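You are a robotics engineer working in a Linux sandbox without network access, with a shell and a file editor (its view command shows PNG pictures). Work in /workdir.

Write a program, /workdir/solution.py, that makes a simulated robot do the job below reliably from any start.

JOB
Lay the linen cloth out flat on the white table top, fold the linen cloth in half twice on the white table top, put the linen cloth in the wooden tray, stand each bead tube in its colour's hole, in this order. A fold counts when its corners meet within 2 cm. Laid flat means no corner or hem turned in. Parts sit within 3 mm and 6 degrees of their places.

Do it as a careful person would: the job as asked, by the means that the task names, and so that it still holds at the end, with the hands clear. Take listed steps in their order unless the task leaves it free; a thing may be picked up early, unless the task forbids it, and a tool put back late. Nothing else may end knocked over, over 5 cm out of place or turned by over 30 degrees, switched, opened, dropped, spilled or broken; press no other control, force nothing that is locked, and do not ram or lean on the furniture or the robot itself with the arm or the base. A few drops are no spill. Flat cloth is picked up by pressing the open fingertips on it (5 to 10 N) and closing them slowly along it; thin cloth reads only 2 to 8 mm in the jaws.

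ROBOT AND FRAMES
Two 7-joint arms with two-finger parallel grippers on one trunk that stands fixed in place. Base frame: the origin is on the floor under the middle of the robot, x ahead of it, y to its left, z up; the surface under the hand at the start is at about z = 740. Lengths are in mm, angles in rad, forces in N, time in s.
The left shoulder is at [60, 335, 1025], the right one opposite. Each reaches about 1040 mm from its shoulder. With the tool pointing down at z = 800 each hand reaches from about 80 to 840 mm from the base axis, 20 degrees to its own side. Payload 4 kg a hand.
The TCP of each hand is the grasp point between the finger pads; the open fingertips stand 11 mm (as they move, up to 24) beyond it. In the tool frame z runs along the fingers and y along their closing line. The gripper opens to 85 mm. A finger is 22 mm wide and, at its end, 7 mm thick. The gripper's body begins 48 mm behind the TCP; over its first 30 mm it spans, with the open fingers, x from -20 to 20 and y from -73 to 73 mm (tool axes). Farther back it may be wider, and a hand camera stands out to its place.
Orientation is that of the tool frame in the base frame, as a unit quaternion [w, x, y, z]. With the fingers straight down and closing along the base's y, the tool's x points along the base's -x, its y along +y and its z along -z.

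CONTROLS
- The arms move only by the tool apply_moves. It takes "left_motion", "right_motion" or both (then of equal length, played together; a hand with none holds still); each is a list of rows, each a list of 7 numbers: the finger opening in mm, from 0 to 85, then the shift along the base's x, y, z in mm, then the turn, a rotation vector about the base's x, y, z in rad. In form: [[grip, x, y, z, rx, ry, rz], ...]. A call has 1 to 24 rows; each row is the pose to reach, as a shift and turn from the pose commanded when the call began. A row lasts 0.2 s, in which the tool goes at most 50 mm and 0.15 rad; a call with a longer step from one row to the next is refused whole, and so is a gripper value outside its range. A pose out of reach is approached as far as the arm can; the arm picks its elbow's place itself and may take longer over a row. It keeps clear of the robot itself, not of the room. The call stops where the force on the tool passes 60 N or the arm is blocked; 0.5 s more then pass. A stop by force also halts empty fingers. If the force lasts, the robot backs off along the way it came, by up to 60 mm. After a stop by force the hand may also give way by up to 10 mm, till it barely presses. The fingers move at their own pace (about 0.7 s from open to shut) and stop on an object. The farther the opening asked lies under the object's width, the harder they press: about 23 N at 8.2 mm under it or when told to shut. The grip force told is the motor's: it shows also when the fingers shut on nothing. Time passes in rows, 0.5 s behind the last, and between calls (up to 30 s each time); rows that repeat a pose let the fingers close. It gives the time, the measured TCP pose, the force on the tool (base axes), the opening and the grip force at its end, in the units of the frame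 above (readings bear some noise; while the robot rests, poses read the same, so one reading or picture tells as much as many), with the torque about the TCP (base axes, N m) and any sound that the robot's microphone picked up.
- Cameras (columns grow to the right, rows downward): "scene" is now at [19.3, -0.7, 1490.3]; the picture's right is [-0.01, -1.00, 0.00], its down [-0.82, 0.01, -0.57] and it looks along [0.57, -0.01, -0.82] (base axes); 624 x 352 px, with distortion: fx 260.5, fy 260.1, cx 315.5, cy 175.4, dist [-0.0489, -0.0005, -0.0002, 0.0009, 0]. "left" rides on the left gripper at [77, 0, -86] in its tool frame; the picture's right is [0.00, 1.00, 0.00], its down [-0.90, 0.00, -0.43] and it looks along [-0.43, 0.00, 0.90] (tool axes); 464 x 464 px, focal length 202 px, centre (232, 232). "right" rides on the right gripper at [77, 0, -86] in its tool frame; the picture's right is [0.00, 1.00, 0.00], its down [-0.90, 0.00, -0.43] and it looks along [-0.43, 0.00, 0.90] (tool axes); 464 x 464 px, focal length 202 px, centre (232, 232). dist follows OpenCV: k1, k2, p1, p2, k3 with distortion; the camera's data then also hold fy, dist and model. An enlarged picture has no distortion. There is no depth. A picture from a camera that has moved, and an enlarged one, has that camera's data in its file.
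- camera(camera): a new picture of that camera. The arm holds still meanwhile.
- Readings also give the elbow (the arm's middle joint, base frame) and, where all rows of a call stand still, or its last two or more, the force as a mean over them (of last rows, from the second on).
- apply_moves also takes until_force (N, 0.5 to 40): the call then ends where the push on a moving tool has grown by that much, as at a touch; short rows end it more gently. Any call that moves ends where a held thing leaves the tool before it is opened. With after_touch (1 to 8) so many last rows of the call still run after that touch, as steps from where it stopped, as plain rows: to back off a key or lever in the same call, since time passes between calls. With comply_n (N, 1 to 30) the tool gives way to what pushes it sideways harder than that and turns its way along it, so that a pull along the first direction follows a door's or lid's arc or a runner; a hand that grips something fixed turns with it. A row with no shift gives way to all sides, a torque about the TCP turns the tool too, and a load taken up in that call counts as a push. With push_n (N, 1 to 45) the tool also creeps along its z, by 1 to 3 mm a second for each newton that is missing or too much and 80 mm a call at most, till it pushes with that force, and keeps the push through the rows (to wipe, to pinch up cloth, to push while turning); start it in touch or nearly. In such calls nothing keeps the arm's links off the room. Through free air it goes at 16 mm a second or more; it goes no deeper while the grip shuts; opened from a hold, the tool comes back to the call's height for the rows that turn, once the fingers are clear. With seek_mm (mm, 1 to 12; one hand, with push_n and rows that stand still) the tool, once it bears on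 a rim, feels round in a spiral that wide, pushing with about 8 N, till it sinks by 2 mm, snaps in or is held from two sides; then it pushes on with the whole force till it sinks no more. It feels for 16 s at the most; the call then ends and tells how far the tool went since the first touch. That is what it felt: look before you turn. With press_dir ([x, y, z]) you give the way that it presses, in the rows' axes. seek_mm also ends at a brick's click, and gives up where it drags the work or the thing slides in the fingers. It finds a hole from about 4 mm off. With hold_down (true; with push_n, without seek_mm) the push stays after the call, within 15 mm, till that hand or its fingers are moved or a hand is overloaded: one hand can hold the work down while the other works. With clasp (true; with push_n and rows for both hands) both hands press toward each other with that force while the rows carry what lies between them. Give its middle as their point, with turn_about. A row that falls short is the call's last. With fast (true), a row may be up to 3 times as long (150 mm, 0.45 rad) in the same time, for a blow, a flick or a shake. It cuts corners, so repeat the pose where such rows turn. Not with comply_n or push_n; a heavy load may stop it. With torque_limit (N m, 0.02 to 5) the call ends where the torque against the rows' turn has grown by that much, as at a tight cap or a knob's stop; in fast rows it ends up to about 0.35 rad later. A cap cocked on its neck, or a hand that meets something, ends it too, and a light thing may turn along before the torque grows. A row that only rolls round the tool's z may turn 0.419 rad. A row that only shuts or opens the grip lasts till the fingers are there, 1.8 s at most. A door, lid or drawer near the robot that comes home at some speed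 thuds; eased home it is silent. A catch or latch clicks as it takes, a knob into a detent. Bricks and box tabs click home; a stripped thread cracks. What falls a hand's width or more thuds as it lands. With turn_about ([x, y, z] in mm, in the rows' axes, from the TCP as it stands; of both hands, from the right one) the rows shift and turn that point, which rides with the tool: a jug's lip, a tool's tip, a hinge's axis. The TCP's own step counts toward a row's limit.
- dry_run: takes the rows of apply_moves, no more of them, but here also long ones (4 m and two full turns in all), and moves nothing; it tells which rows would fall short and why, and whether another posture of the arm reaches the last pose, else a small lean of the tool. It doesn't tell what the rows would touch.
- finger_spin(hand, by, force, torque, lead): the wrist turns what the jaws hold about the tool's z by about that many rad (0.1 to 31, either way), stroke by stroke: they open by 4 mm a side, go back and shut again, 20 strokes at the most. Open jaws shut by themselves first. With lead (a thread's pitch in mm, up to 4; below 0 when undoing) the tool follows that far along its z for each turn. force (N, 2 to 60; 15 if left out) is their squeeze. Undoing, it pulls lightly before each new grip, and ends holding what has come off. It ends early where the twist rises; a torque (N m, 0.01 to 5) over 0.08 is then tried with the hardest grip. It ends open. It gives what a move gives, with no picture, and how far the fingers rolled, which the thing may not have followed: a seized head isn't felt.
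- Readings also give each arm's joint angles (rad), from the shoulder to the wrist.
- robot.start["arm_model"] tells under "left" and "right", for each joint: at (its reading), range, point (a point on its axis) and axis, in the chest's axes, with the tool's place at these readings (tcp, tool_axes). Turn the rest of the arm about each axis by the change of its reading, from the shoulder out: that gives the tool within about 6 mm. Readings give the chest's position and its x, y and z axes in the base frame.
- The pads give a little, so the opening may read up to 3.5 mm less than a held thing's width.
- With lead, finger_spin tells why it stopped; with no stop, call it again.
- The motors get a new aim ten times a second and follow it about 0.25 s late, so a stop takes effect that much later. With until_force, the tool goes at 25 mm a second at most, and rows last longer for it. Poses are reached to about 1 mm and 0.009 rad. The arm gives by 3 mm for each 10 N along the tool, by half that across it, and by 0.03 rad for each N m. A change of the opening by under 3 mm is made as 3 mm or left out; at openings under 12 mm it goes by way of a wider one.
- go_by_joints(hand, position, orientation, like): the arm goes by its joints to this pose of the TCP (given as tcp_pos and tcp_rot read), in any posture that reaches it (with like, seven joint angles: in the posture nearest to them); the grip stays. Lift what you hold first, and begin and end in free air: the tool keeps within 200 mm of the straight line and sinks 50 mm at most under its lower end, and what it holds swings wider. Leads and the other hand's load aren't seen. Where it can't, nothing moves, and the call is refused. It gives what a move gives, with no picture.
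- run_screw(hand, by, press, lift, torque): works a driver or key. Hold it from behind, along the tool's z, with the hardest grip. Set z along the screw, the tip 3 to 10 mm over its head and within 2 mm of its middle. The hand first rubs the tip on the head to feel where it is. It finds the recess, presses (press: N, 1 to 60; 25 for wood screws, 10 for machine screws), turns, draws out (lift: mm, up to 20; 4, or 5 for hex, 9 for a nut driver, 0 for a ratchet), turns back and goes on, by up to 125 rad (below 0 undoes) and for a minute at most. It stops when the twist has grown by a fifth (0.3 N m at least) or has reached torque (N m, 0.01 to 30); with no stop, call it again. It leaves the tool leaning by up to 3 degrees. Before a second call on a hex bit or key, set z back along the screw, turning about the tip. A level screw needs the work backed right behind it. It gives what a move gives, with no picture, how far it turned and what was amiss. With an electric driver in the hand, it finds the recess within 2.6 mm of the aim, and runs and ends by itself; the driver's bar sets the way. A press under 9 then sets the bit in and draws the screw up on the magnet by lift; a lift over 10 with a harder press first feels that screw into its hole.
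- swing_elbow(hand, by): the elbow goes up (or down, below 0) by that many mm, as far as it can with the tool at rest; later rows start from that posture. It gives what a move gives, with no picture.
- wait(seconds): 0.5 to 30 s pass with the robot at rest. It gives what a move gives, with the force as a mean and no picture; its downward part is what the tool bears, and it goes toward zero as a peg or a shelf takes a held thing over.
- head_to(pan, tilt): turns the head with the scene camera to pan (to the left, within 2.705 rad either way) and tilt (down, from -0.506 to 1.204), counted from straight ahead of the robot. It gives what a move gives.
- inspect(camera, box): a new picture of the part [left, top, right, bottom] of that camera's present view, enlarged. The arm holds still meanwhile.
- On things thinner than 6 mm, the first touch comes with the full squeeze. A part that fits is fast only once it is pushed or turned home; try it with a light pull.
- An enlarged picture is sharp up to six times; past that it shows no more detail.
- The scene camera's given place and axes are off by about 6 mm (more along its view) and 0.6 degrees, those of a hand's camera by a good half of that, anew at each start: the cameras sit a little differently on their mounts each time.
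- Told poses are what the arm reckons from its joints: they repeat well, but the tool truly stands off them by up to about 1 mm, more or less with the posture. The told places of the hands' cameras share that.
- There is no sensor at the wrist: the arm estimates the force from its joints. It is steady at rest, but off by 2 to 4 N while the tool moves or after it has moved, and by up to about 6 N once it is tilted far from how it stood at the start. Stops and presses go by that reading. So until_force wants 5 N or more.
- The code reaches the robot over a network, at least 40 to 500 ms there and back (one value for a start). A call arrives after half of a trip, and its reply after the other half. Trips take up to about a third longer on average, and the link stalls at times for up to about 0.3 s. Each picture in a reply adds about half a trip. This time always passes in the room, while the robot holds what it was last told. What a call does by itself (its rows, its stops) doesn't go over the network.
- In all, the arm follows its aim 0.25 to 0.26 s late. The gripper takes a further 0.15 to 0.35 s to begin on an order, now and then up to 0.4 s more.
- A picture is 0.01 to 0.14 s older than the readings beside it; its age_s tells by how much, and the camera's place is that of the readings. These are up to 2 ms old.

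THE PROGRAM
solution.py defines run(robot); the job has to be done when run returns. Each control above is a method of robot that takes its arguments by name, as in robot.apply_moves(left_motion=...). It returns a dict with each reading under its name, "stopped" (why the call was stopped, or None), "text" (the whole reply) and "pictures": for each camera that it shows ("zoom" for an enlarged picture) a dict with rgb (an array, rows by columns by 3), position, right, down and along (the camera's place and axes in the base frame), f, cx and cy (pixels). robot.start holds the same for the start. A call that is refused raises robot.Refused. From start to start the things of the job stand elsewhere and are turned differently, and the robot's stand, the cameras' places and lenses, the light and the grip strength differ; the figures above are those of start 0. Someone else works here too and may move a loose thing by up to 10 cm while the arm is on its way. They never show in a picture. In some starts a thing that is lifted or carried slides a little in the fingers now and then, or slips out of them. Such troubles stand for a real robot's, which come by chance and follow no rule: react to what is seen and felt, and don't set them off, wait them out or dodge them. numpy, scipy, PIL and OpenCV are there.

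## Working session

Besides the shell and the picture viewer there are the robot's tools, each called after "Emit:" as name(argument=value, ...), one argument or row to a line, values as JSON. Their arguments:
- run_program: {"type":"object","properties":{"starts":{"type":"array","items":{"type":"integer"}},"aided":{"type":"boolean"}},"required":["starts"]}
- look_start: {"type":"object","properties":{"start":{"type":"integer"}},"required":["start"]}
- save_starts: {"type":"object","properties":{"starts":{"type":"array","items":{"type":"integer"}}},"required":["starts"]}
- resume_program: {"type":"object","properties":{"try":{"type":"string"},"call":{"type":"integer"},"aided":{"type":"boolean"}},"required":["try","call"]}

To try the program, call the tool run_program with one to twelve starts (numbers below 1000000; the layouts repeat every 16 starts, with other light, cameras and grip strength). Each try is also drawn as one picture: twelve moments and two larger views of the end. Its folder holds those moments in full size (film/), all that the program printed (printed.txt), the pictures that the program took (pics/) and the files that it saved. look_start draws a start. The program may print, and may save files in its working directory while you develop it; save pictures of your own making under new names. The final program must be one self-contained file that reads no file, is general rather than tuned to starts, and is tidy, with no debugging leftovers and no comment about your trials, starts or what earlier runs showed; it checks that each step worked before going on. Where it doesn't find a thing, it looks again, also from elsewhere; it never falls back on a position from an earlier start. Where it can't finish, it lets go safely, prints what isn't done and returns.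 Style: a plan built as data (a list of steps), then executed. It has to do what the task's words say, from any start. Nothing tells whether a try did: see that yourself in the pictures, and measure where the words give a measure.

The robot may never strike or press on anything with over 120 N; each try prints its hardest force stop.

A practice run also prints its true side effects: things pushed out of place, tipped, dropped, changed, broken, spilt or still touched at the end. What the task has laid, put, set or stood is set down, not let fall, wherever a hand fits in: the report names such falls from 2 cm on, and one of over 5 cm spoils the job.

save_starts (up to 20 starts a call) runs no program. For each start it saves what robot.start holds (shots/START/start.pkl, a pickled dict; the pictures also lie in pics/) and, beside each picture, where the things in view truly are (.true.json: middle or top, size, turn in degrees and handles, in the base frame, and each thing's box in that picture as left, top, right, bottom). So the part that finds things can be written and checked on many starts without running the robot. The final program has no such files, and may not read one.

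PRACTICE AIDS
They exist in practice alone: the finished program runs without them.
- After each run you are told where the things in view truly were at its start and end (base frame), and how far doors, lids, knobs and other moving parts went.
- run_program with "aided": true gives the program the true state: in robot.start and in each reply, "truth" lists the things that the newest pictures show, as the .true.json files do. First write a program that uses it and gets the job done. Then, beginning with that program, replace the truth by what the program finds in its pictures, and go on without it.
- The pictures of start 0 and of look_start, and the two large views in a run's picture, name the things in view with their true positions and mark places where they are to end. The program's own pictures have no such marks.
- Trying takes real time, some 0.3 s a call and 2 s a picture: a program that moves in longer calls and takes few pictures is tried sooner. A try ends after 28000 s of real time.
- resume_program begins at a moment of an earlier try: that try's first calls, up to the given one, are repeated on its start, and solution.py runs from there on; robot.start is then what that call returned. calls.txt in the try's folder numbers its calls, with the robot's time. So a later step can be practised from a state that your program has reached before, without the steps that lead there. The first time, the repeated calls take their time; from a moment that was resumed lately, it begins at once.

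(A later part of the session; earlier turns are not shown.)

```bash
cd /workdir; ls; wc -l src/*; cat src/a_head.py src/b_geom.py src/c_picture.py
```

```text
__pycache__
data
dev
pics
runs
shots
solution.py
src
start0
   60 src/a_head.py
  135 src/b_geom.py
   94 src/c_picture.py
  118 src/d_things.py
  119 src/e_outline.py
  251 src/f_arms.py
  150 src/g_bench.py
  141 src/h_handle.py
  235 src/i_flat.py
  257 src/j_folds.py
  160 src/k_tubes.py
   65 src/l_plan.py
 1785 total
"""Lay a cloth flat, fold it twice, put it in the tray, and stand the bead tubes in their holes.

Lengths are in mm and angles in rad, in the robot's base frame. The file goes from geometry over
pictures and arm moves to the skills of the job; PLAN, at the end, lists the steps that run() executes.
"""
import heapq
from collections import Counter
from dataclasses import dataclass, replace
from functools import partial
from typing import Callable

import cv2
import numpy as np
from scipy.ndimage import gaussian_filter1d, maximum_filter1d
from scipy.optimize import least_squares
from scipy.spatial.transform import Rotation

# The robot.
HANDS = ("left", "right")
SIDE = {"left": 1, "right": -1}
SHOULDER = {"left": np.array([60., 335., 1025.]), "right": np.array([60., -335., 1025.])}
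TIP_BEYOND_TCP = 24.
WRIST_BEHIND_TIP = 333.5
EASY_REACH, FULL_REACH = 680., 710.       # from shoulder to wrist
CAMERA_ON_TOOL = np.array([77., 0., -86.])
CAMERA_AXES = np.array([[0., 1., 0.], [-.9027, 0., -.4302], [-.4302, 0., .9027]]).T
HAND_CAMERA = {"f": 202., "cx": 232., "cy": 232.}
HAND_MOUNT_DOUBT = np.array([2.5, 2.5, 5., .005, .005, .005])      # how far a camera's told place and axes may be off
HEAD_MOUNT_DOUBT = np.array([5., 5., 9., .009, .009, .009])
ELBOW_UP = [-.6, .3, -.6, 1.9, .2, .9, 0.]

# The things of the job.
TABLE_Z = 740.
TABLE_SIZE = (680., 625.)
CLOTH_SIDE = 276.
TRAY_SIZE = (234., 184.)
TRAY_INNER = 174.
TRAY_FLOOR_Z, RACK_Z = 745., 768.
HOLE_PITCH, HOLES_FROM_TRAY = 46., 117.
RING_RADII = (14.3, 20.3)
CAP_RADIUS, TUBE_HEIGHT = 12., 56.
CAP_Z = TABLE_Z + TUBE_HEIGHT
HOLE_FLOOR_Z = 746.
HUES = {"orange": 23., "green": 127., "blue": 227., "pink": 328.}
WOOD_HUE = 32.
NEIGHBOUR_GAP, NEIGHBOUR_TOP = 55., 930.  # things on the table to the left stand this far off and this high


class Trouble(Exception):
    """A step did not come out as it should."""


class Slip(Trouble):
    """What a hand held has left its fingers."""


class Spoiled(Trouble):
    """The cloth no longer lies as the steps so far should have left it."""


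# ---------------------------------------------------------------- geometry

def norm(v):
    return float(np.linalg.norm(v))


def unit(v):
    return np.asarray(v, float) / max(norm(v), 1e-9)


def heading(angle):
    return np.array([np.cos(angle), np.sin(angle)])


def bearing(v):
    return float(np.arctan2(v[1], v[0]))


def left_of(v):
    return np.array([-v[1], v[0]])


def turned(v, angle):
    return np.cos(angle) * v + np.sin(angle) * np.stack([-v[..., 1], v[..., 0]], -1)


def cross(a, b):
    return a[..., 0] * b[..., 1] - a[..., 1] * b[..., 0]


def wrap(angle):
    return (angle + np.pi) % (2 * np.pi) - np.pi


def at_height(p, z):
    p = np.asarray(p, float)[..., :2]
    return np.concatenate([p, np.full(p.shape[:-1] + (1,), float(z))], -1)


def turn(vector):
    return Rotation.from_rotvec(vector).as_matrix()


def turn_between(start, end):
    return Rotation.from_matrix(end @ start.T).as_rotvec()


def fit_line(points):
    """A point and the direction of the line through the points; strays count little."""
    weights = np.ones(len(points))
    for _ in range(6):
        middle = weights @ points / weights.sum()
        direction = np.linalg.svd((points - middle) * np.sqrt(weights)[:, None], full_matrices=False)[2][0]
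        weights = 1 / (1 + (cross(points - middle, direction) / 1.5) ** 2) ** 2
    return middle, direction * np.sign(direction @ (points[-1] - points[0]))


def meeting(line_a, line_b):
    (p, u), (q, v) = line_a, line_b
    return p + u * cross(q - p, v) / (cross(u, v) or 1e-9)


def fit_circle(points, guess, radius):
    """Middle and radius of the circle through the points, and the share of them that lie on it."""
    def misses(x):
        return np.linalg.norm(points - x[:2], axis=1) - x[2]
    fit = least_squares(misses, [*guess, radius], loss="cauchy", f_scale=.25)
    return fit.x[:2], fit.x[2], float(np.mean(np.abs(misses(fit.x)) < .6))


def polygon_area(points):
    return abs(cross(points, np.roll(points, -1, 0)).sum()) / 2


@dataclass
class Table:
    """The white top, by its near left corner and the ways to the right and to the back."""
    corner: np.ndarray
    back: np.ndarray

    @property
    def right(self):
        return -left_of(self.back)

    @property
    def middle(self):
        return self.point(TABLE_SIZE[0] / 2, TABLE_SIZE[1] / 2)

    def point(self, across, depth):
        return self.corner + across * self.right + depth * self.back

    def place(self, p):
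        d = np.asarray(p)[..., :2] - self.corner
        return np.stack([d @ self.right, d @ self.back], -1)

    def holds(self, p, margin=0.):
        place = self.place(p)
        return np.all((place > margin) & (place < np.array(TABLE_SIZE) - margin), -1)

    def outline(self):
        return np.array([self.point(a * TABLE_SIZE[0], b * TABLE_SIZE[1]) for a in (0, 1) for b in (0, 1)])


@dataclass
class Tray:
    """The tray, by the middle of its well and the way from there to its rack."""
    middle: np.ndarray
    to_rack: np.ndarray

    @property
    def rack(self):
        return self.middle + HOLES_FROM_TRAY * self.to_rack

    def hole(self, colour):
        return self.rack - rank_of(colour) * HOLE_PITCH * left_of(self.to_rack)

    def place(self, p):
        d = np.asarray(p)[..., :2] - self.middle
        return np.stack([d @ self.to_rack, d @ left_of(self.to_rack)], -1)

    def distance(self, p):
        """How far points lie outside the tray's footprint; below zero inside."""
        over = np.abs(self.place(p) - [(TRAY_SIZE[0] - TRAY_SIZE[1]) / 2, 0]) - np.array(TRAY_SIZE) / 2
        return np.linalg.norm(np.maximum(over, 0), axis=-1) + np.minimum(over.max(-1), 0)

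    def inside(self, p):
        """How far points lie inside the well's walls; below zero outside."""
        return TRAY_INNER / 2 - np.abs(self.place(p)).max(-1)


def rank_of(colour):
    """The place of a colour's hole in the rack's row, in pitches from its middle."""
    return list(HUES).index(colour) - 1.5


# ---------------------------------------------------------------- pictures

class View:
    """A picture with its camera; mount is a correction of the camera's place and axes, in its own axes."""

    def __init__(self, picture, camera="scene", mount=np.zeros(6)):
        told = np.stack([picture["right"], picture["down"], picture["along"]], 1)
        self.picture, self.camera = picture, camera
        self.position = picture["position"] + told @ mount[:3]
        self.axes = told @ turn(mount[3:])
        self.focal = np.array([picture["f"], picture.get("fy", picture["f"])])
        self.centre = np.array([picture["cx"], picture["cy"]])
        self.size = np.array(picture["rgb"].shape[1::-1])

    def pixel(self, p):
        d = (np.asarray(p, float) - self.position) @ self.axes
        flat = d[..., :2] / np.maximum(d[..., 2:], 1.)
        if self.picture.get("dist") is not None:
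            k1, k2 = self.picture["dist"][:2]
            r2 = np.minimum((flat ** 2).sum(-1, keepdims=True), 3.)
            flat = flat * (1 + k1 * r2 + k2 * r2 ** 2)
        return self.centre + self.focal * flat

    def shows(self, p):
        pixel = self.pixel(p)
        return np.all((pixel > 2) & (pixel < self.size - 2), -1)

    def relevel(self, p, z_from, z_to):
        """Where the ray through a point at one height meets another height."""
        eye = self.position
        return eye[:2] + (np.asarray(p) - eye[:2]) * (eye[2] - z_to) / (eye[2] - z_from)

    def sample(self, points):
        pixel = self.pixel(points).astype(np.float32) - .5
        return cv2.remap(self.balanced(), pixel[..., 0], pixel[..., 1], cv2.INTER_LINEAR)

    def balanced(self):
        """The colours, scaled so that the table top comes out white."""
        if not hasattr(self, "_balanced"):
            rgb = cv2.GaussianBlur(self.picture["rgb"].astype(np.float32), (0, 0), .6) + 3
            darkest = rgb.min(2)
            self._balanced = rgb / np.median(rgb[darkest >= np.percentile(darkest, 88)], axis=0)
        return self._balanced

    def from_above(self, middle, half, z, step=1.):
        """The level plane at height z as seen from straight above, and the place of each of its pixels."""
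        ticks = np.arange(-half, half + step / 2, step)
        places = np.stack(np.meshgrid(middle[0] + ticks, middle[1] + ticks, indexing="ij"), -1)
        return self.sample(at_height(places, z)), places


def tint(image, hue, width=14.):
    """How strongly each pixel shows this hue: its saturation, fading as its own hue differs."""
    hsv = cv2.cvtColor(image, cv2.COLOR_RGB2HSV)
    off = (hsv[..., 0] - hue + 180) % 360 - 180
    return hsv[..., 1] * np.exp(-(off / width) ** 4) * (hsv[..., 2] > .1)


def cloth_mask(image):
    red, green, blue = np.moveaxis(image, -1, 0)
    return (red > 1.3 * green) & (red > 1.25 * blue) & (np.abs(green - blue) < .2 * (red - np.minimum(green, blue)))


def opened(mask, size):
    return cv2.morphologyEx(mask.astype(np.uint8), cv2.MORPH_OPEN, disc(size))


def closed(mask, size):
    return cv2.morphologyEx(mask.astype(np.uint8), cv2.MORPH_CLOSE, disc(size))


def disc(size):
    return cv2.getStructuringElement(cv2.MORPH_ELLIPSE, (size, size))


def blobs(mask, places):
    """The places of the pixels of each connected part of the mask, the largest first."""
    count, labels, stats, _ = cv2.connectedComponentsWithStats(mask.astype(np.uint8))
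    return [places[labels == 1 + k] for k in np.argsort(-stats[1:, cv2.CC_STAT_AREA])[:12]]


def rim_points(view, middle, z, radii, hue, angles):
    """Where a colour ends, going outward from the middle along each of these bearings."""
    steps = np.arange(*radii, .2)
    ways = np.stack([np.cos(angles), np.sin(angles)], -1)
    colours = view.sample(at_height(middle + ways[:, None] * steps[:, None], z))
    shares = colours / np.maximum(colours.sum(-1, keepdims=True), 1e-3)
    fall = -gaussian_filter1d(shares, 2, axis=1, order=1)
    own = np.median(shares[:, :4].reshape(-1, 3), 0) - np.median(shares[:, -4:].reshape(-1, 3), 0)
    edge = (fall @ own).argmax(1)
    coloured = tint(colours, hue, 20)[np.arange(len(angles)), np.maximum(edge - 8, 0)] > .15
    return (middle + ways * steps[edge, None])[coloured & (edge > 2) & (edge < len(steps) - 3)]
```

```bash
cd /workdir; cat src/f_arms.py src/g_bench.py
```

```text
# ---------------------------------------------------------------- moving the arms

@dataclass(frozen=True)
class Pose:
    """Where a hand's fingertips are, the bearing of its camera's side, and how its fingers lean from straight down."""
    hand: str
    tip: np.ndarray
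    yaw: float
    lean: np.ndarray

    @property
    def axes(self):
        return turn([self.lean[1], -self.lean[0], 0]) @ turn([0, 0, self.yaw]) @ np.diag([1., -1., -1.])

    @property
    def tcp(self):
        return self.tip - TIP_BEYOND_TCP * self.axes[:, 2]

    @property
    def reach(self):
        return norm(self.tip - WRIST_BEHIND_TIP * self.axes[:, 2] - SHOULDER[self.hand])

    @property
    def twist(self):
        """The yaw, counted from the way out from the shoulder."""
        return wrap(self.yaw - outward(self.hand, self.tip))

    def at(self, p=None, z=None):
        return replace(self, tip=at_height(self.tip if p is None else p, self.tip[2] if z is None else z))

    def shifted(self, way, z=None):
        return self.at(self.tip[:2] + way, z)

    def swung(self, angle):
        """The same pose, turned about the upright through its fingertips."""
        return replace(self, yaw=self.yaw + angle, lean=turned(self.lean, angle))

    def within(self, reach=FULL_REACH):
        """The same pose, leaning outward as far as the arm needs."""
        pose, out = self, heading(outward(self.hand, self.tip))
        while pose.reach > reach and norm(pose.lean) < 1.3:
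            pose = replace(pose, lean=pose.lean + .02 * out)
        return pose

    def numbers(self):
        return np.array([*self.tip, outward(self.hand, self.tip) + self.twist, *self.lean])

    def hull(self, opening):
        """Points on the outside of the fingers, the gripper's body, the camera and the wrist."""
        boxes = ((11, opening / 2 + 7, 0), (11, opening / 2 + 14, -24), (14, opening / 2 + 24, -40),
                 (20, 73, -72), (45, 45, -160), (45, 45, -330))
        points = [(a * x, b * y, z) for x, y, z in boxes for a in (-1, 0, 1) for b in (-1, -.5, 0, .5, 1)]
        points += [(100, y, z) for y in (-25, 25) for z in (-100, -140)]
        return self.tip + np.array(points, float) @ self.axes.T

    def balls(self, opening):
        """The middles and radii of balls that cover the fingers, the gripper's body, the camera and the wrist."""
        pairs = ((opening / 2 + 4, -10, 14), (opening / 2 + 12, -45, 18), (opening / 4 + 24, -85, 30))
        balls = np.array([(0, side * y, z, radius) for y, z, radius in pairs for side in (-1, 1)] + [(78, 0, -120, 31)]
                         + [(0, 0, z, radius) for z, radius in ((-125, 45), (-175, 48), (-225, 50), (-280, 55), (-333, 60))])
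        return self.tip + balls[:, :3] @ self.axes.T, balls[:, 3]


def clearance(left, right, opening):
    (left_middles, left_radii), (right_middles, right_radii) = left.balls(opening), right.balls(opening)
    return (np.linalg.norm(left_middles[:, None] - right_middles, axis=-1) - left_radii[:, None] - right_radii).min()


def apart(poses, opening):
    """The poses of one or both hands; both lean away from each other as far as they need to stay clear."""
    for _ in range(20 if len(poses) == 2 else 0):
        if clearance(*poses, opening) > 12:
            break
        poses = [replace(pose, lean=pose.lean + .03 * unit((other.tip - pose.tip)[:2])) for pose, other in zip(poses, poses[::-1])]
    return poses


def outward(hand, p):
    return bearing(np.asarray(p)[:2] - SHOULDER[hand][:2])


def upright(hand, p, z, yaw):
    return Pose(hand, at_height(p, z), yaw, np.zeros(2))


def level_pose(hand, p, z, yaw, least=0.):
    """The pose that leans least while both fingertips stay at one height, or None if none is in reach."""
    way = heading(yaw) * np.sign(np.cos(yaw - outward(hand, p)))
    for lean in np.arange(least, .95, .03):
        pose = Pose(hand, at_height(p, z), yaw, lean * way)
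        if max(pose.reach, pose.at(z=z + 70).reach) < FULL_REACH:
            return pose
    return None


def viewpoint(hand, target, distance, twist=0.):
    """A pose whose camera sees the target past the fingers, their tips that far from it."""
    out = outward(hand, target)
    for lean in np.arange(.12, 1.1, .03):
        pose = Pose(hand, target, out + twist, lean * heading(out))
        pose = replace(pose, tip=target - pose.axes @ [50, 0, distance])
        if pose.reach < EASY_REACH:
            break
    return pose


def park_pose(hand):
    return Pose(hand, np.array([330., SIDE[hand] * 470, 1000.]), 0., np.array([.1, 0.]))


class Arms:
    """The robot's two arms and three cameras."""

    def __init__(self, robot):
        self.robot = robot
        self.reading = robot.start
        self.opening = {hand: 85. if self.gap(hand) > 30 else 0. for hand in HANDS}
        self.mounts = {camera: np.zeros(6) for camera in (*HANDS, "scene")}
        self.head = robot.start["pictures"].get("scene")

    def call(self, control, **arguments):
        try:
            reply = getattr(self.robot, control)(**arguments)
        except self.robot.Refused as refusal:
            raise Trouble(f"{control} was refused: {refusal}") from refusal
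        if "left_tcp_pos" in reply:
            self.reading = reply
        return reply

    def gap(self, hand):
        return self.reading[hand + "_finger_gap"]

    def pose(self, hand):
        axes = Rotation.from_quat(np.roll(self.reading[hand + "_tcp_rot"], -1)).as_matrix()
        lean = unit(axes[:2, 2]) * np.arccos(np.clip(-axes[2, 2], -1, 1))
        yaw = bearing(turn([-lean[1], lean[0], 0]) @ axes[:, 0])
        return Pose(hand, self.reading[hand + "_tcp_pos"] + TIP_BEYOND_TCP * axes[:, 2], yaw, lean)

    def rows(self, motions, **options):
        """Play rows as they are; a stop that was not asked for is trouble."""
        reply = self.call("apply_moves", **as_arguments(motions), **options)
        self.opening.update({hand: float(rows[-1][0]) for hand, rows in motions.items()})
        if "left the tool" in (reply["stopped"] or ""):
            if all(self.gap(hand) > 26 for hand in motions):
                return False
            raise Slip("what was held has left the fingers")
        if reply["stopped"] and "until_force" not in options:
            raise Trouble(f"a move was stopped: {reply['stopped']}")
        return bool(reply["stopped"])

    def way_through(self, stations, step, turn_step, opening):
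        stations = [station if isinstance(station, list) else [station] for station in stations]
        way = [[self.pose(pose.hand) for pose in stations[0]]]
        for start, end in zip(way[:1] + stations, stations):
            for between in poses_between(start, end, step, turn_step):
                way += poses_between(way[-1], apart(between, opening), step + 2, turn_step + .005)
        return way

    def rows_along(self, way, opening):
        return {start.hand: [[self.opening[start.hand] if opening is None else opening,
                              *(pose.tcp - start.tcp), *turn_between(start.axes, pose.axes)] for pose in later]
                for start, *later in zip(*way)}

    def move(self, *stations, opening=None, step=45., **options):
        """Go through stations, each a pose or a list of poses, one for each moving hand. True if a touch ended it."""
        way = self.way_through(stations, step, .14, max(self.opening.values()) if opening is None else opening)
        for first in range(0, len(way) - 1, 24):
            if self.rows(self.rows_along(way[first:first + 25], opening), **options):
                return True
        for pose in way[-1]:
            if norm(self.pose(pose.hand).tip - pose.tip) > 25:
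                raise Trouble(f"the {pose.hand} hand fell short of its aim")
        return False

    def could_move(self, *stations):
        """Whether the arms would get through these stations without meeting their limits or each other."""
        motions = self.rows_along(self.way_through(stations, 500., 1.5, 60.)[:25], None)
        try:
            text = self.call("dry_run", **as_arguments(motions))["text"]
            print("dry", text[:230]) if "fall short" in text else None  #D
            return "fall short" not in text
        except Trouble:
            return False

    def way_to(self, poses, height=860.):
        """The stations of the safe way to these poses: up, across, and down."""
        here = [self.pose(pose.hand) for pose in poses]
        heights = [max(a.tip[2], b.tip[2], height) for a, b in zip(here, poses)]
        return [[pose.at(z=z).within() for pose, z in zip(ends, heights)] for ends in (here, poses)] + [list(poses)]

    def travel(self, *poses, opening=None, height=860.):
        self.move(*self.way_to(poses, height), opening=opening)

    def park(self, *hands):
        away = [park_pose(hand) for hand in hands or HANDS if norm(self.pose(hand).tip - park_pose(hand).tip) > 20]
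        if away:
            self.travel(*away)

    def reset(self, hand):
        """Park the hand with its elbow up and its wrist in the middle of its range."""
        pose = park_pose(hand)
        self.call("go_by_joints", hand=hand, position=pose.tcp.tolist(), like=ELBOW_UP,
                  orientation=np.roll(Rotation.from_matrix(pose.axes).as_quat(), 1).tolist())

    def grip(self, hands, opening):
        self.rows({hand: [[opening, 0, 0, 0, 0, 0, 0]] for hand in hands})

    def rise(self, hands, height=30.):
        self.rows({hand: [[self.opening[hand], 0, 0, height * k / 2, 0, 0, 0] for k in (1, 2)] for hand in hands})

    def view(self, camera):
        picture = self.call("camera", camera=camera)["pictures"][camera]
        if camera == "scene":
            self.head = picture
        return View(picture, camera, self.mounts[camera])

    def close_view(self, camera, points):
        """An enlarged picture of the part of the camera's view that holds these points."""
        if camera == "scene":
            whole = View(self.head) if self.head else self.view(camera)
        else:
            pose = self.pose(camera)
            right, down, along = (pose.axes @ CAMERA_AXES).T
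            whole = View({**HAND_CAMERA, "position": pose.tcp + pose.axes @ CAMERA_ON_TOOL, "right": right,
                          "down": down, "along": along, "rgb": np.empty((464, 464, 0))})
        pixels = whole.pixel(points)
        low = np.clip(pixels.min(0), 0, whole.size - 40)
        high = np.clip(pixels.max(0), low + 40, whole.size)
        reply = self.call("inspect", camera=camera, box=[int(x) for x in (*low, *high)])
        return View(reply["pictures"]["zoom"], camera, self.mounts[camera])


def as_arguments(motions):
    return {hand + "_motion": np.array(rows, float).tolist() for hand, rows in motions.items()}


def poses_between(starts, ends, step, turn_step):
    """The stations from one to the next, near enough to each other for one row each."""
    changes = [end.numbers() - start.numbers() for start, end in zip(starts, ends)]
    count = max(max((norm(d[:3]) + TIP_BEYOND_TCP * norm(d[4:])) / step, (abs(d[3]) + norm(d[4:])) / turn_step) for d in changes)
    stations = []
    for share in np.linspace(0, 1, int(count) + 2)[1:]:
        numbers = [start.numbers() + share * d for start, d in zip(starts, changes)]
        stations.append([Pose(start.hand, n[:3], n[3], n[4:]) for start, n in zip(starts, numbers)])
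    return stations


def around(p, z, radius):
    return at_height(np.asarray(p)[:2] + radius * heading(np.arange(8) * np.pi / 4).T, z)


# ---------------------------------------------------------------- keeping track of the bench

class Bench:
    """The arms, and where the things were last seen."""

    def __init__(self, robot):
        self.arms = Arms(robot)
        self.table = None
        self.tray = None
        self.tubes = {}
        self.placed = set()
        self.cloth = None           # as last seen, if nothing has touched it since
        self.to_fold = None         # the way from the cloth's open side to its last fold
        self.setbacks = Counter()

    def top_at(self, points, margin):
        """The height of what stands at or near these points, the cloth aside."""
        top = np.where(self.table.place(points)[..., 0] < margin - NEIGHBOUR_GAP, NEIGHBOUR_TOP, 0.)
        top = np.maximum(top, RACK_Z * (self.tray.distance(points) < margin) * (self.tray.inside(points) < margin))
        for tube in self.tubes.values():
            height = CAP_Z + (HOLE_FLOOR_Z - TABLE_Z) * (self.tray.distance(tube) < 0)
            top = np.maximum(top, height * (np.linalg.norm(points[..., :2] - tube, axis=-1) < CAP_RADIUS + margin))
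        return top

    def has_room(self, pose, opening, margin=6.):
        hull = pose.hull(opening)
        body = (pose.tip - hull) @ pose.axes[:, 2] > 60
        return bool(np.all(hull[:, 2] > np.maximum(self.top_at(hull, margin), body * (TABLE_Z + 6)) + 4))

    def free_width(self, depth=400.):
        """How wide the lane is: the strip along the table's left edge that the tray leaves free, to this depth."""
        across = np.arange(0., 360., 2.)
        taken = self.tray.distance(self.table.point(across[:, None, None], np.arange(0., depth, 4.)[:, None])) < 0
        return across[taken.any(1)].min(initial=360.)

    def lane(self):
        """From the table's left edge to the middle of the lane."""
        return float(np.clip(self.free_width() / 2, CLOTH_SIDE / 2 + 6, 170))

    def search(self, find):
        """Apply find to the head's view of the table and, till it finds something, to views from the hands."""
        self.arms.park()
        found = find(self.arms.close_view("scene", np.vstack([at_height(self.table.outline(), z) for z in (700, 830)])))
        for hand, across, depth in (("right", 480, 160), ("right", 480, 420), ("left", 180, 160), ("left", 180, 420)):
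            if found is not None:
                break
            self.arms.travel(viewpoint(hand, at_height(self.table.point(across, depth), TABLE_Z), 280), opening=85)
            found = find(self.arms.view(hand))
            self.arms.park(hand)
        return found

    def tray_in(self, view):
        return find_tray(view, self.table.middle, 440)

    def tube_in(self, view, colour):
        """Roughly where the tube of this colour stands on the table, its ring on the rack aside."""
        ring = view.relevel(self.tray.hole(colour), RACK_Z, CAP_Z)

        def allowed(places):
            return self.table.holds(places, -10) & (np.linalg.norm(places - ring, axis=-1) > 30) \
                & (self.tray.distance(places) > -15)
        return spot_cap(view, colour, self.table.middle, 440, allowed)

    def look_over(self):
        """Find the tray again, and such tubes as show; gives the view."""
        def find(view):
            tray = self.tray_in(view)
            if tray is None and (wood := find_wood(view, self.table)) is not None:
                tray = find_tray(self.arms.close_view(view.camera, around(wood, RACK_Z, 170)), wood, 170)
            if tray is None:
                return None
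            self.tray = tray
            seen = {colour: tray.hole(colour) if colour in self.placed else self.tube_in(view, colour) for colour in HUES}
            self.tubes = {colour: tube for colour, tube in seen.items() if tube is not None}
            return view
        view = self.search(find)
        if view is None:
            raise Trouble("the tray was not found")
        return view


def find_the_table(bench):
    arms = bench.arms
    for hand in HANDS:
        arms.reset(hand)
    for head in (None, (0., .85), (.35, .95), (-.35, .95)):
        if head:
            arms.call("head_to", pan=head[0], tilt=head[1])
        bench.table = find_table(arms.view("scene"))
        if bench.table:
            return
    raise Trouble("the white table top was not found")


def sight_rings(bench, camera):
    """The rays to the rings of the rack, in the camera's own axes, each with its view and its ring's rank."""
    view = bench.arms.close_view(camera, around(bench.tray.rack, RACK_Z, 125))
    rings = find_rings(view, bench.tray.rack, 135)
    if len(rings) < 2:
        raise Trouble("the rings did not show")
    return [(view, rank_of(colour), (at_height(p, RACK_Z) - view.position) @ view.axes) for colour, p in rings.items()]


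def ring_misses(sightings, mount, rack, row):
    """By how much the rays miss their rings, if the camera sits like this on its mount and the rack lies like this."""
    misses = []
    for view, rank, ray in sightings:
        eye, way = view.position + view.axes @ mount[:3], view.axes @ turn(mount[3:]) @ ray
        misses += list(eye[:2] + way[:2] * (RACK_Z - eye[2]) / way[2] - rack - rank * HOLE_PITCH * heading(row))
    return np.array(misses)


def calibrate_hand_camera(bench, hand):
    """Find how the hand's camera truly sits on its mount, from three views of the rack's rings."""
    arms, sightings = bench.arms, []
    arms.mounts[hand] = np.zeros(6)
    bench.look_over()
    for twist, distance in ((-1.3, 130), (0., 270), (1.3, 130)):
        arms.travel(viewpoint(hand, at_height(bench.tray.rack, RACK_Z), distance, twist), opening=85, height=0.)
        sightings += sight_rings(bench, hand)
    fit = least_squares(lambda x: np.append(ring_misses(sightings, x[:6], x[6:8], x[8]) / .3, x[:6] / HAND_MOUNT_DOUBT),
                        [0, 0, 0, 0, 0, 0, *bench.tray.rack, bearing(-left_of(bench.tray.to_rack))], loss="soft_l1")
    if np.percentile(np.abs(fit.fun[:-6]), 75) > 3:
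        raise Trouble("the views of the rings do not agree")
    arms.mounts[hand] = fit.x[:6]


def calibrate_head_camera(bench):
    """Find how the head's camera truly sits, from the rings as it and the right hand's camera see them."""
    arms = bench.arms
    arms.mounts["scene"] = np.zeros(6)
    arms.travel(viewpoint("right", at_height(bench.tray.rack, RACK_Z), 150), opening=85, height=0.)
    tray = bench.tray_in(arms.close_view("right", around(bench.tray.rack, RACK_Z, 125)))
    bench.look_over()
    if tray is None or norm(tray.rack - bench.tray.rack) > 45:
        raise Trouble("the cameras do not agree about the tray")
    sightings, row = sight_rings(bench, "scene"), bearing(-left_of(tray.to_rack))
    arms.mounts["scene"] = least_squares(lambda x: np.append(ring_misses(sightings, x, tray.rack, row), x / HEAD_MOUNT_DOUBT),
                                         np.zeros(6)).x
    bench.tray = tray


def measure_table(bench):
    """Find the table's near left corner more exactly, with the left hand's camera."""
    arms, table = bench.arms, bench.table
    arms.park("right")
    arms.travel(viewpoint("left", at_height(table.point(130, 130), TABLE_Z), 280), opening=85)
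    bench.table = refine_table(arms.view("left"), table)
```

```bash
cd /workdir; cat src/h_handle.py src/i_flat.py
```

```text
# ---------------------------------------------------------------- looking at the cloth and taking hold of it

DOWN = [0, 0, -1]
CORNER_LAY = ((20, 400), (50, 350), (170, 230), (290, 110), (360, 35), (400, 12))       # depth and height of the hand


def look_at_cloth(bench):
    """The cloth, from as straight above as the left hand gets; the tray and the tubes are found again with it."""
    arms, table = bench.arms, bench.table

    def find(view):
        return find_cloth(view, table.middle, 520, table)

    cloth = find(bench.look_over()) or bench.search(find)
    for margin in (45, 110):
        if cloth is None:
            break
        middle, half = cloth.middle, min(np.linalg.norm(cloth.outline - cloth.middle, axis=1).max() + margin, 300)
        arms.travel(viewpoint("left", at_height(middle, TABLE_Z), min(1.2 * half, 280)), opening=85)
        view = arms.close_view("left", around(middle, TABLE_Z, half))
        cloth = find_cloth(view, middle, half + 60, table)
        if cloth and np.all(view.shows(at_height(cloth.outline + (cloth.outline - cloth.middle) / 25, TABLE_Z))):
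            bench.cloth = cloth
            report(bench, cloth)  #D
            return cloth
    raise Trouble("the cloth was not found")


def pinch_options(bench, hand, p, ridge, opening, slack=.8, z=TABLE_Z):
    """Poses that pinch up a ridge along about this bearing at p, with their costs, the best first."""
    options = []
    for off in np.arange(-slack, slack + .01, .1):
        for yaw in (ridge + off, ridge + off + np.pi):
            pose = level_pose(hand, p, z, yaw)
            if pose and abs(pose.twist) < 2.35 and bench.has_room(pose, opening):
                options.append((abs(off) + 1.5 * norm(pose.lean) + .1 * abs(pose.twist), pose))
    return sorted(options, key=lambda option: option[0])


def hover(pose, height=55.):
    return pose.at(z=pose.tip[2] + height)


def skim(pose, height=8.):
    """The pose with its lowest edge just above the cloth."""
    return hover(pose, height + 11 * np.sin(norm(pose.lean)))


def pinch(bench, poses, opening, force):
    """Press the open fingertips on the cloth, close them along it, and lift a little. True if all hold cloth.

    Two hands come together by as much cloth as their inner fingers gather, so that neither pulls it from the other.
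    """
    arms, hands, motions = bench.arms, [pose.hand for pose in poses], {}
    bench.cloth = None
    arms.move(*[[hover(pose) for pose in poses]] * 2, [skim(pose) for pose in poses], opening=opening)
    grips = [opening] * 4 + list(np.arange(opening - 10, 11, -10)) + [0, 0]
    for pose, other in zip(poses, poses[::-1]):
        inward = unit((other.tip - pose.tip)[:2])
        way = .55 * abs(pose.axes[:2, 1] @ inward) * inward
        motions[pose.hand] = [[grip, *((opening - grip) * way), 0, 0, 0, 0] for grip in grips]
    arms.rows(motions, push_n=force, press_dir=DOWN)
    arms.rise(hands)
    print("pinched", [(hand, arms.gap(hand)) for hand in hands])  #D
    return all(holds_cloth(arms, hand) for hand in hands)


def holds_cloth(arms, hand):
    return arms.opening[hand] == 0 and arms.gap(hand) > 1.


def release(arms, poses, opening):
    """Open the fingers just above the table and lift them clear."""
    arms.move(*[[hover(pose, abs(pose.axes[2, 1]) * opening / 2) for pose in poses]] * 4, opening=opening)
    arms.rise([pose.hand for pose in poses], 40)


def press_open(arms, ways, opening):
    """Open the fingers while they press on the cloth, so that they spread their ridge; then slide each hand its way."""
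    grips = [0, 0, 0, 0, *np.linspace(14, opening, int(opening / 11)), opening, opening]
    shares = np.linspace(0, 1, int(max(map(norm, ways.values())) / 7) + 1)[1:]
    rows = [(grip, 0.) for grip in grips] + [(opening, share) for share in shares]
    arms.rows({hand: [[grip, *(share * way), -grip ** 2 / 650, 0, 0, 0] for grip, share in rows] for hand, way in ways.items()},
              push_n=6, press_dir=DOWN)
    arms.rise(ways, 50)


def wipe(bench, *stations, step=6.):
    """Press the shut fingers on the cloth at the first station and draw it along through the others."""
    arms, hands = bench.arms, [pose.hand for pose in stations[0]]
    bench.cloth = None
    arms.park(*(hand for hand in HANDS if hand not in hands)) if len(hands) < 2 else None
    arms.move(*arms.way_to([hover(pose) for pose in stations[0]], 820.), [skim(pose, 3.) for pose in stations[0]], opening=0)
    way = [stations[0]] * 4
    for station in stations[1:]:
        way += poses_between(way[-1], station, step, .14)
    for first in range(0, len(way) - 1, 24):
        arms.rows(arms.rows_along(way[first:first + 25], 0), push_n=4, press_dir=DOWN)
    arms.rise(hands, 50)


def stroke(bench, p, way, z=TABLE_Z):
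    """Smooth the cloth with one hand's shut fingers, from p along a way."""
    options = [(cost + (hand == "right"), pose) for hand in HANDS
               for cost, pose in pinch_options(bench, hand, p, bearing(way) + np.pi / 2, 0, 1.5, z)
               if bench.has_room(pose.shifted(way), 0, 3.) and pose.shifted(way).reach < FULL_REACH + 10]
    if options:
        pose = min(options, key=lambda option: option[0])[1]
        print("  stroke", pose.hand, bench.table.place(p), round(norm(way)))  #D
        wipe(bench, [pose], [pose.shifted(way)])


def lay_by_one_hand(bench, hand, yaw=None):
    """Hang the cloth from one hand and lay it down along the lane, so that its lowest corner comes free."""
    arms, now = bench.arms, bench.arms.pose(hand)
    places = [(bench.table.point(bench.lane(), depth), TABLE_Z + height) for depth, height in CORNER_LAY]
    yaw = outward(hand, places[-1][0]) + np.clip(now.twist, -2, 2) if yaw is None else yaw
    stations = [upright(hand, p, z, yaw).within(700) for p, z in places]
    arms.move(now.at(z=stations[0].tip[2]).within(), stations[0], stations[0], step=40)
    arms.move(*stations[1:], step=28)
    release(arms, stations[-1:], 46)


def set_cloth_down(bench):
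    """Lay whatever cloth the hands still hold on the lane."""
    arms, table = bench.arms, bench.table
    poses = [arms.pose(hand) for hand in HANDS if holds_cloth(arms, hand)]
    if not poses:
        return
    middle = np.mean([pose.tip for pose in poses], 0)
    if middle[2] < TABLE_Z + 60 and table.holds(middle, 30):
        release(arms, poses, 46)
    elif len(poses) == 1:
        arms.park(*(hand for hand in HANDS if hand != poses[0].hand))
        lay_by_one_hand(bench, poses[0].hand)
    else:
        low = [pose.shifted(table.point(bench.lane(), 280) - middle[:2], TABLE_Z + 25).within() for pose in poses]
        arms.move([pose.at(z=max(middle[2], TABLE_Z + 100)).within() for pose in poses], low, step=30)
        release(arms, low, 46)


# ---------------------------------------------------------------- laying the cloth flat

CORNER_DEPTH, CORNER_OPENING = 34., 46.
HEM_SPAN = CLOTH_SIDE - 68.
AWAY, TOWARD = 1, -1
HEM_LAY = {AWAY: ((-45, 290), (-45, 140), (25, 90), (130, 55), (280, 30)),       # depth and height of the hands
           TOWARD: ((390, 285), (320, 245), (195, 135), (110, 60), (58, 30))}
FLAT_ROUNDS = 16


@dataclass
class Hold:
    """A corner of the outline, the pose that pinches it, and the hand's yaw when the corner is laid down."""
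    corner: Corner
    pose: Pose
    final_yaw: float


def pinch_place(table, corner):
    """Where to pinch a corner: a little way in, or farther if it hangs over the table's edge."""
    depth = np.clip(17 / np.sin(np.radians(corner.angle / 2) + .01), CORNER_DEPTH - min(corner.blunt, 8), 60)
    places = (corner.point + (depth + more) * corner.inward for more in range(0, 61, 10))
    return next((p for p in places if table.holds(p, 14)), None)


def hold_options(bench, hand, corner, final_place, final_inward):
    options = []
    p = pinch_place(bench.table, corner)
    for cost, pose in () if p is None else pinch_options(bench, hand, p, bearing(corner.inward), CORNER_OPENING):
        final = upright(hand, final_place, TABLE_Z + 10, pose.yaw + bearing(final_inward) - bearing(corner.inward)).within()
        if abs(final.twist) < 2.4 and bench.has_room(final, CORNER_OPENING):
            options.append((cost + .1 * abs(final.twist - pose.twist), Hold(corner, pose, final.yaw)))
    return options[:16:2]


def peering(pose):
    """The pose from which the hand's camera sees the place of this pinch."""
    return replace(pose, tip=pose.tip - pose.axes @ [12, 0, 100])


def lay_place(bench, depth, across=0.):
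    return bench.table.point(bench.lane() + across, depth)


def trust(corner, hints):
    """How likely a corner is one of the cloth's own, by its looks and by what was let go or missed near it."""
    near = [weight for p, weight in hints if norm(corner.point - p) < 50]
    return max([corner.likeness, *near]) + min([0., *near])


def hem_worth(cloth, first, second, hints):
    """How likely two corners end one hem; the two that were laid last are worth less."""
    length = norm(second.point - first.point)
    crooked = np.abs(sag(cloth.stretch(first.index, second.index))).max()
    trusts = trust(first, hints), trust(second, hints)
    hem = np.exp(-((length - CLOTH_SIDE + 8) / 28) ** 2 - (crooked / 35) ** 2) * max(trusts)
    across = min(trusts) * (length > CLOTH_SIDE + 12)
    again = all(any(norm(corner.point - p) < 50 and weight > 0 for p, weight in hints) for corner in (first, second))
    return sum(trusts) + 1.2 * hem - 1.2 * across - 1.1 * again + min(length, 260) / 260 - crooked / 150


def choose_pair(bench, cloth, hints):
    """The two corners that most likely end a hem and that the hands can take, with the way to lay them."""
    table, choices = bench.table, []
    pairs = [(hem_worth(cloth, first, second, hints), first, second) for first in cloth.corners for second in cloth.corners
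             if 135 < norm(second.point - first.point) < 335]
    for worth, first, second in sorted(pairs, key=lambda pair: -pair[0])[:10]:
        for way, corners in ((AWAY, (second, first)), (TOWARD, (first, second))):
            swing = abs(wrap(bearing(way * table.back) - bearing(-left_of(second.point - first.point))))
            if swing > 2.1 or worth < .6:
                continue
            lefts, rights = (hold_options(bench, hand, corner, lay_place(bench, HEM_LAY[way][-1][0], -SIDE[hand] * HEM_SPAN / 2),
                                          SIDE[hand] * table.right - way * table.back) for hand, corner in zip(HANDS, corners))
            options = sorted(((a + b, [left, right]) for a, left in lefts for b, right in rights), key=lambda option: option[0])
            for cost, holds in options:
                if clearance(holds[0].pose, holds[1].pose, 60) > 25:
                    choices.append((worth - .15 * swing - .15 * cost - .05 * (way < 0), holds, way))
                    break
    for value, holds, way in sorted(choices, key=lambda choice: -choice[0])[:4]:
        if value > .6 and bench.arms.could_move(*bench.arms.way_to([peering(hold.pose) for hold in holds]), [skim(hold.pose) for hold in holds]):
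            return holds, way
    return None


def choose_corner(bench, cloth, hints):
    """The outlying corner that is most likely one of the cloth's own and that a hand can take."""
    best = (-np.inf, None)
    for corner in cloth.corners + [cloth.corner_at(index) for index in cloth.four_corners()]:
        worth = trust(corner, hints) + .3 * np.exp(-corner.blunt / 4) + norm(corner.point - cloth.middle) / 150
        for hand in HANDS:
            for cost, hold in hold_options(bench, hand, corner, lay_place(bench, CORNER_LAY[-1][0]), -bench.table.back):
                value = worth - .2 * cost - .1 * (hand == "right")
                if value > best[0]:
                    best = (value, hold)
    return best[1]


def take_corners(bench, holds):
    """Look at each corner closely and pinch it."""
    arms, poses = bench.arms, []
    arms.park(*(hand for hand in HANDS if hand != holds[0].pose.hand)) if len(holds) < 2 else None
    arms.travel(*(peering(hold.pose) for hold in holds), opening=60)
    for hold in holds:
        pose, corner = hold.pose, hold.corner
        near = find_cloth(arms.close_view(pose.hand, around(corner.point, TABLE_Z, 90)), corner.point, 110)
        again = min(near.corners, key=lambda other: norm(other.point - corner.point), default=None) if near else None
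        p = pinch_place(bench.table, again) if again and norm(again.point - corner.point) < 25 else None
        if p is not None and bench.has_room(pose.at(p), CORNER_OPENING, 4.):
            pose = pose.at(p)
        if near is None or near.depth_of(pose.tip) < 0:
            raise Slip("the corner is not where it was")
        poses.append(pose)
    if not pinch(bench, poses, CORNER_OPENING, 10):
        raise Slip("the pinch came up empty")


def lay_by_hem(bench, holds, way):
    """Hang the cloth from both hands with the hem between them taut, and lay it down along the lane."""
    arms = bench.arms

    def hands_at(depth, height, span):
        return [upright(hand, lay_place(bench, depth, -SIDE[hand] * span / 2), TABLE_Z + height, hold.final_yaw).within(700)
                for hand, hold in zip(HANDS, holds)]

    left, right = map(arms.pose, HANDS)
    span, middle, along = norm(left.tip - right.tip), (left.tip + right.tip)[:2] / 2, unit((left.tip - right.tip)[:2])
    slack = max(min(span, HEM_SPAN) - 30, min(span, 150))
    arms.move([pose.at(middle + SIDE[pose.hand] * along * min(span, slack + 15) / 2, TABLE_Z + 210).within() for pose in (left, right)],
              hands_at(*HEM_LAY[way][0], max(slack, 150)), step=40)
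    arms.move(hands_at(*HEM_LAY[way][0], HEM_SPAN), step=8, until_force=5)
    span = norm(arms.pose("left").tip - arms.pose("right").tip)
    print("span", round(span), [arms.gap(hand) for hand in HANDS])  #D
    stations = [hands_at(depth, height, span) for depth, height in HEM_LAY[way][1:]]
    arms.move(*stations, step=25)
    arms.move([skim(pose, 4.) for pose in hands_at(HEM_LAY[way][-1][0], 0, span - 18)], step=14)
    press_open(arms, {hand: 20 * way * bench.table.back - 20 * SIDE[hand] * bench.table.right for hand in HANDS}, CORNER_OPENING + 4)


def shake_out(bench, cloth):
    """Pinch up a little of the top layer well inside the outline, and lay the cloth down anew from there."""
    options = []
    for p in cloth.middle + 22 * (np.mgrid[-5:6, -5:6].reshape(2, -1).T):
        depth = cloth.depth_of(p)
        if depth > 20 and bench.table.holds(p, 25):
            z = TRAY_FLOOR_Z + 12 if bench.tray.inside(p) > 0 else TABLE_Z + 6
            options += [(cost - min(depth, 40) / 20 - norm(p - cloth.middle) / 150, pose) for hand in HANDS
                        for cost, pose in pinch_options(bench, hand, p, outward(hand, p), 30, 0., z)]
    if not options:
        raise Trouble("no part of the cloth is in reach")
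    pose = min(options, key=lambda option: option[0])[1]
    print("  ACT shake", pose.hand, bench.table.place(pose.tip))  #D
    bench.arms.park(*(hand for hand in HANDS if hand != pose.hand))
    bench.arms.travel(hover(pose), opening=30)
    if pinch(bench, [pose], 30, 6) or pinch(bench, [pose], 50, 9):
        lay_by_one_hand(bench, pose.hand)


def spread_once(bench, cloth, hints, hands):
    """One lay: by two corners, by one, or from inside, as far as they offer. Gives the hints for the next."""
    arms = bench.arms
    pair = choose_pair(bench, cloth, hints) if hands > 1 else None
    holds = pair[0] if pair else [choose_corner(bench, cloth, hints) if hands else None]
    try:
        if holds[0] is None:
            shake_out(bench, cloth)
            return []
        report(bench, cloth, holds, pair and pair[1])  #D
        take_corners(bench, holds)
        if pair:
            lay_by_hem(bench, *pair)
        else:
            lay_by_one_hand(bench, holds[0].pose.hand, holds[0].final_yaw)
    except Trouble as trouble:
        print("TROUBLE", trouble)  #D
        missed = [(hold.corner.point, -.4) for hold in holds if hold and not holds_cloth(arms, hold.pose.hand)]
        recover(bench)
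        return hints + missed
    return [(arms.pose(hold.pose.hand).tip[:2], .85 * trust(hold.corner, hints)) for hold in holds]


def square_for(bench, corners):
    """Where four corners belong: on the nearest square of the cloth's size that fits on the lane."""
    places = bench.table.place(corners)
    middle = places.mean(0)
    spokes = np.arctan2(*(places - middle).T[::-1]) - np.pi / 4
    skew = np.angle(np.exp(4j * spokes).sum()) / 4
    spokes = np.round((spokes - skew) / (np.pi / 2)) * np.pi / 2 + np.pi / 4
    width = bench.free_width(middle[1] + 160)
    skew = np.clip(skew, *np.array([-1, 1]) * np.clip((width - 16) / CLOTH_SIDE - 1, 0, .15))
    half = CLOTH_SIDE / 2 * (np.cos(skew) + abs(np.sin(skew)))
    middle = np.maximum(np.minimum(middle, (width - half - 8, 215)), (half + 7, half + 12))
    return bench.table.point(*(middle + CLOTH_SIDE / np.sqrt(2) * heading(spokes + skew).T).T[..., None])


def smooth(bench, cloth):
    """Draw each corner of the open cloth out to its place. False if that is too far."""
    corners = [cloth.corner_at(index) for index in cloth.four_corners()]
    points = np.array([corner.point for corner in corners])
    square = square_for(bench, points)
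    if np.linalg.norm(square - points, axis=1).max() > 75:
        return False
    strokes = []
    for corner, aim in zip(corners, square):
        out, way = unit(aim - square.mean(0)), aim - corner.point
        if way @ out > 3 or way @ out > -4 and (corner.angle < 80 or corner.blunt > 4):
            strokes.append((way @ out, corner.point + 24 * corner.inward, way + (5 + max(abs(cross(way, out)) / 2 - way @ out, 0)) * out))
    for _, p, way in sorted(strokes, key=lambda item: -item[0]):
        stroke(bench, p, way)
    return bool(strokes)


def lies_on_lane(bench, cloth):
    return np.all(bench.table.holds(cloth.outline, -3)) and bench.tray.distance(cloth.outline).min() > -3


def lay_flat(bench):
    hints, best, idle, before = [], 0., 0, 0.
    for _ in range(FLAT_ROUNDS):
        cloth = look_at_cloth(bench)
        if clear_lane(bench):
            cloth = look_at_cloth(bench)
        if cloth.flaw() is None and lies_on_lane(bench, cloth) and first_ridge(bench, cloth):
            return
        share = cloth.area / CLOTH_SIDE ** 2
        if (share > before + .015 or cloth.flaw() is None) and cloth.is_open() and smooth(bench, cloth):
            before = share
            continue
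        idle, best, before = 0 if share > min(best + .06, .66) else idle + 1, max(best, share), 0.
        hands = 2 if idle < 2 else 1 if idle == 2 else 0
        hints = spread_once(bench, cloth, hints, hands)
        if not hands:
            best = 0.
    raise Trouble("the cloth does not lie flat")
```

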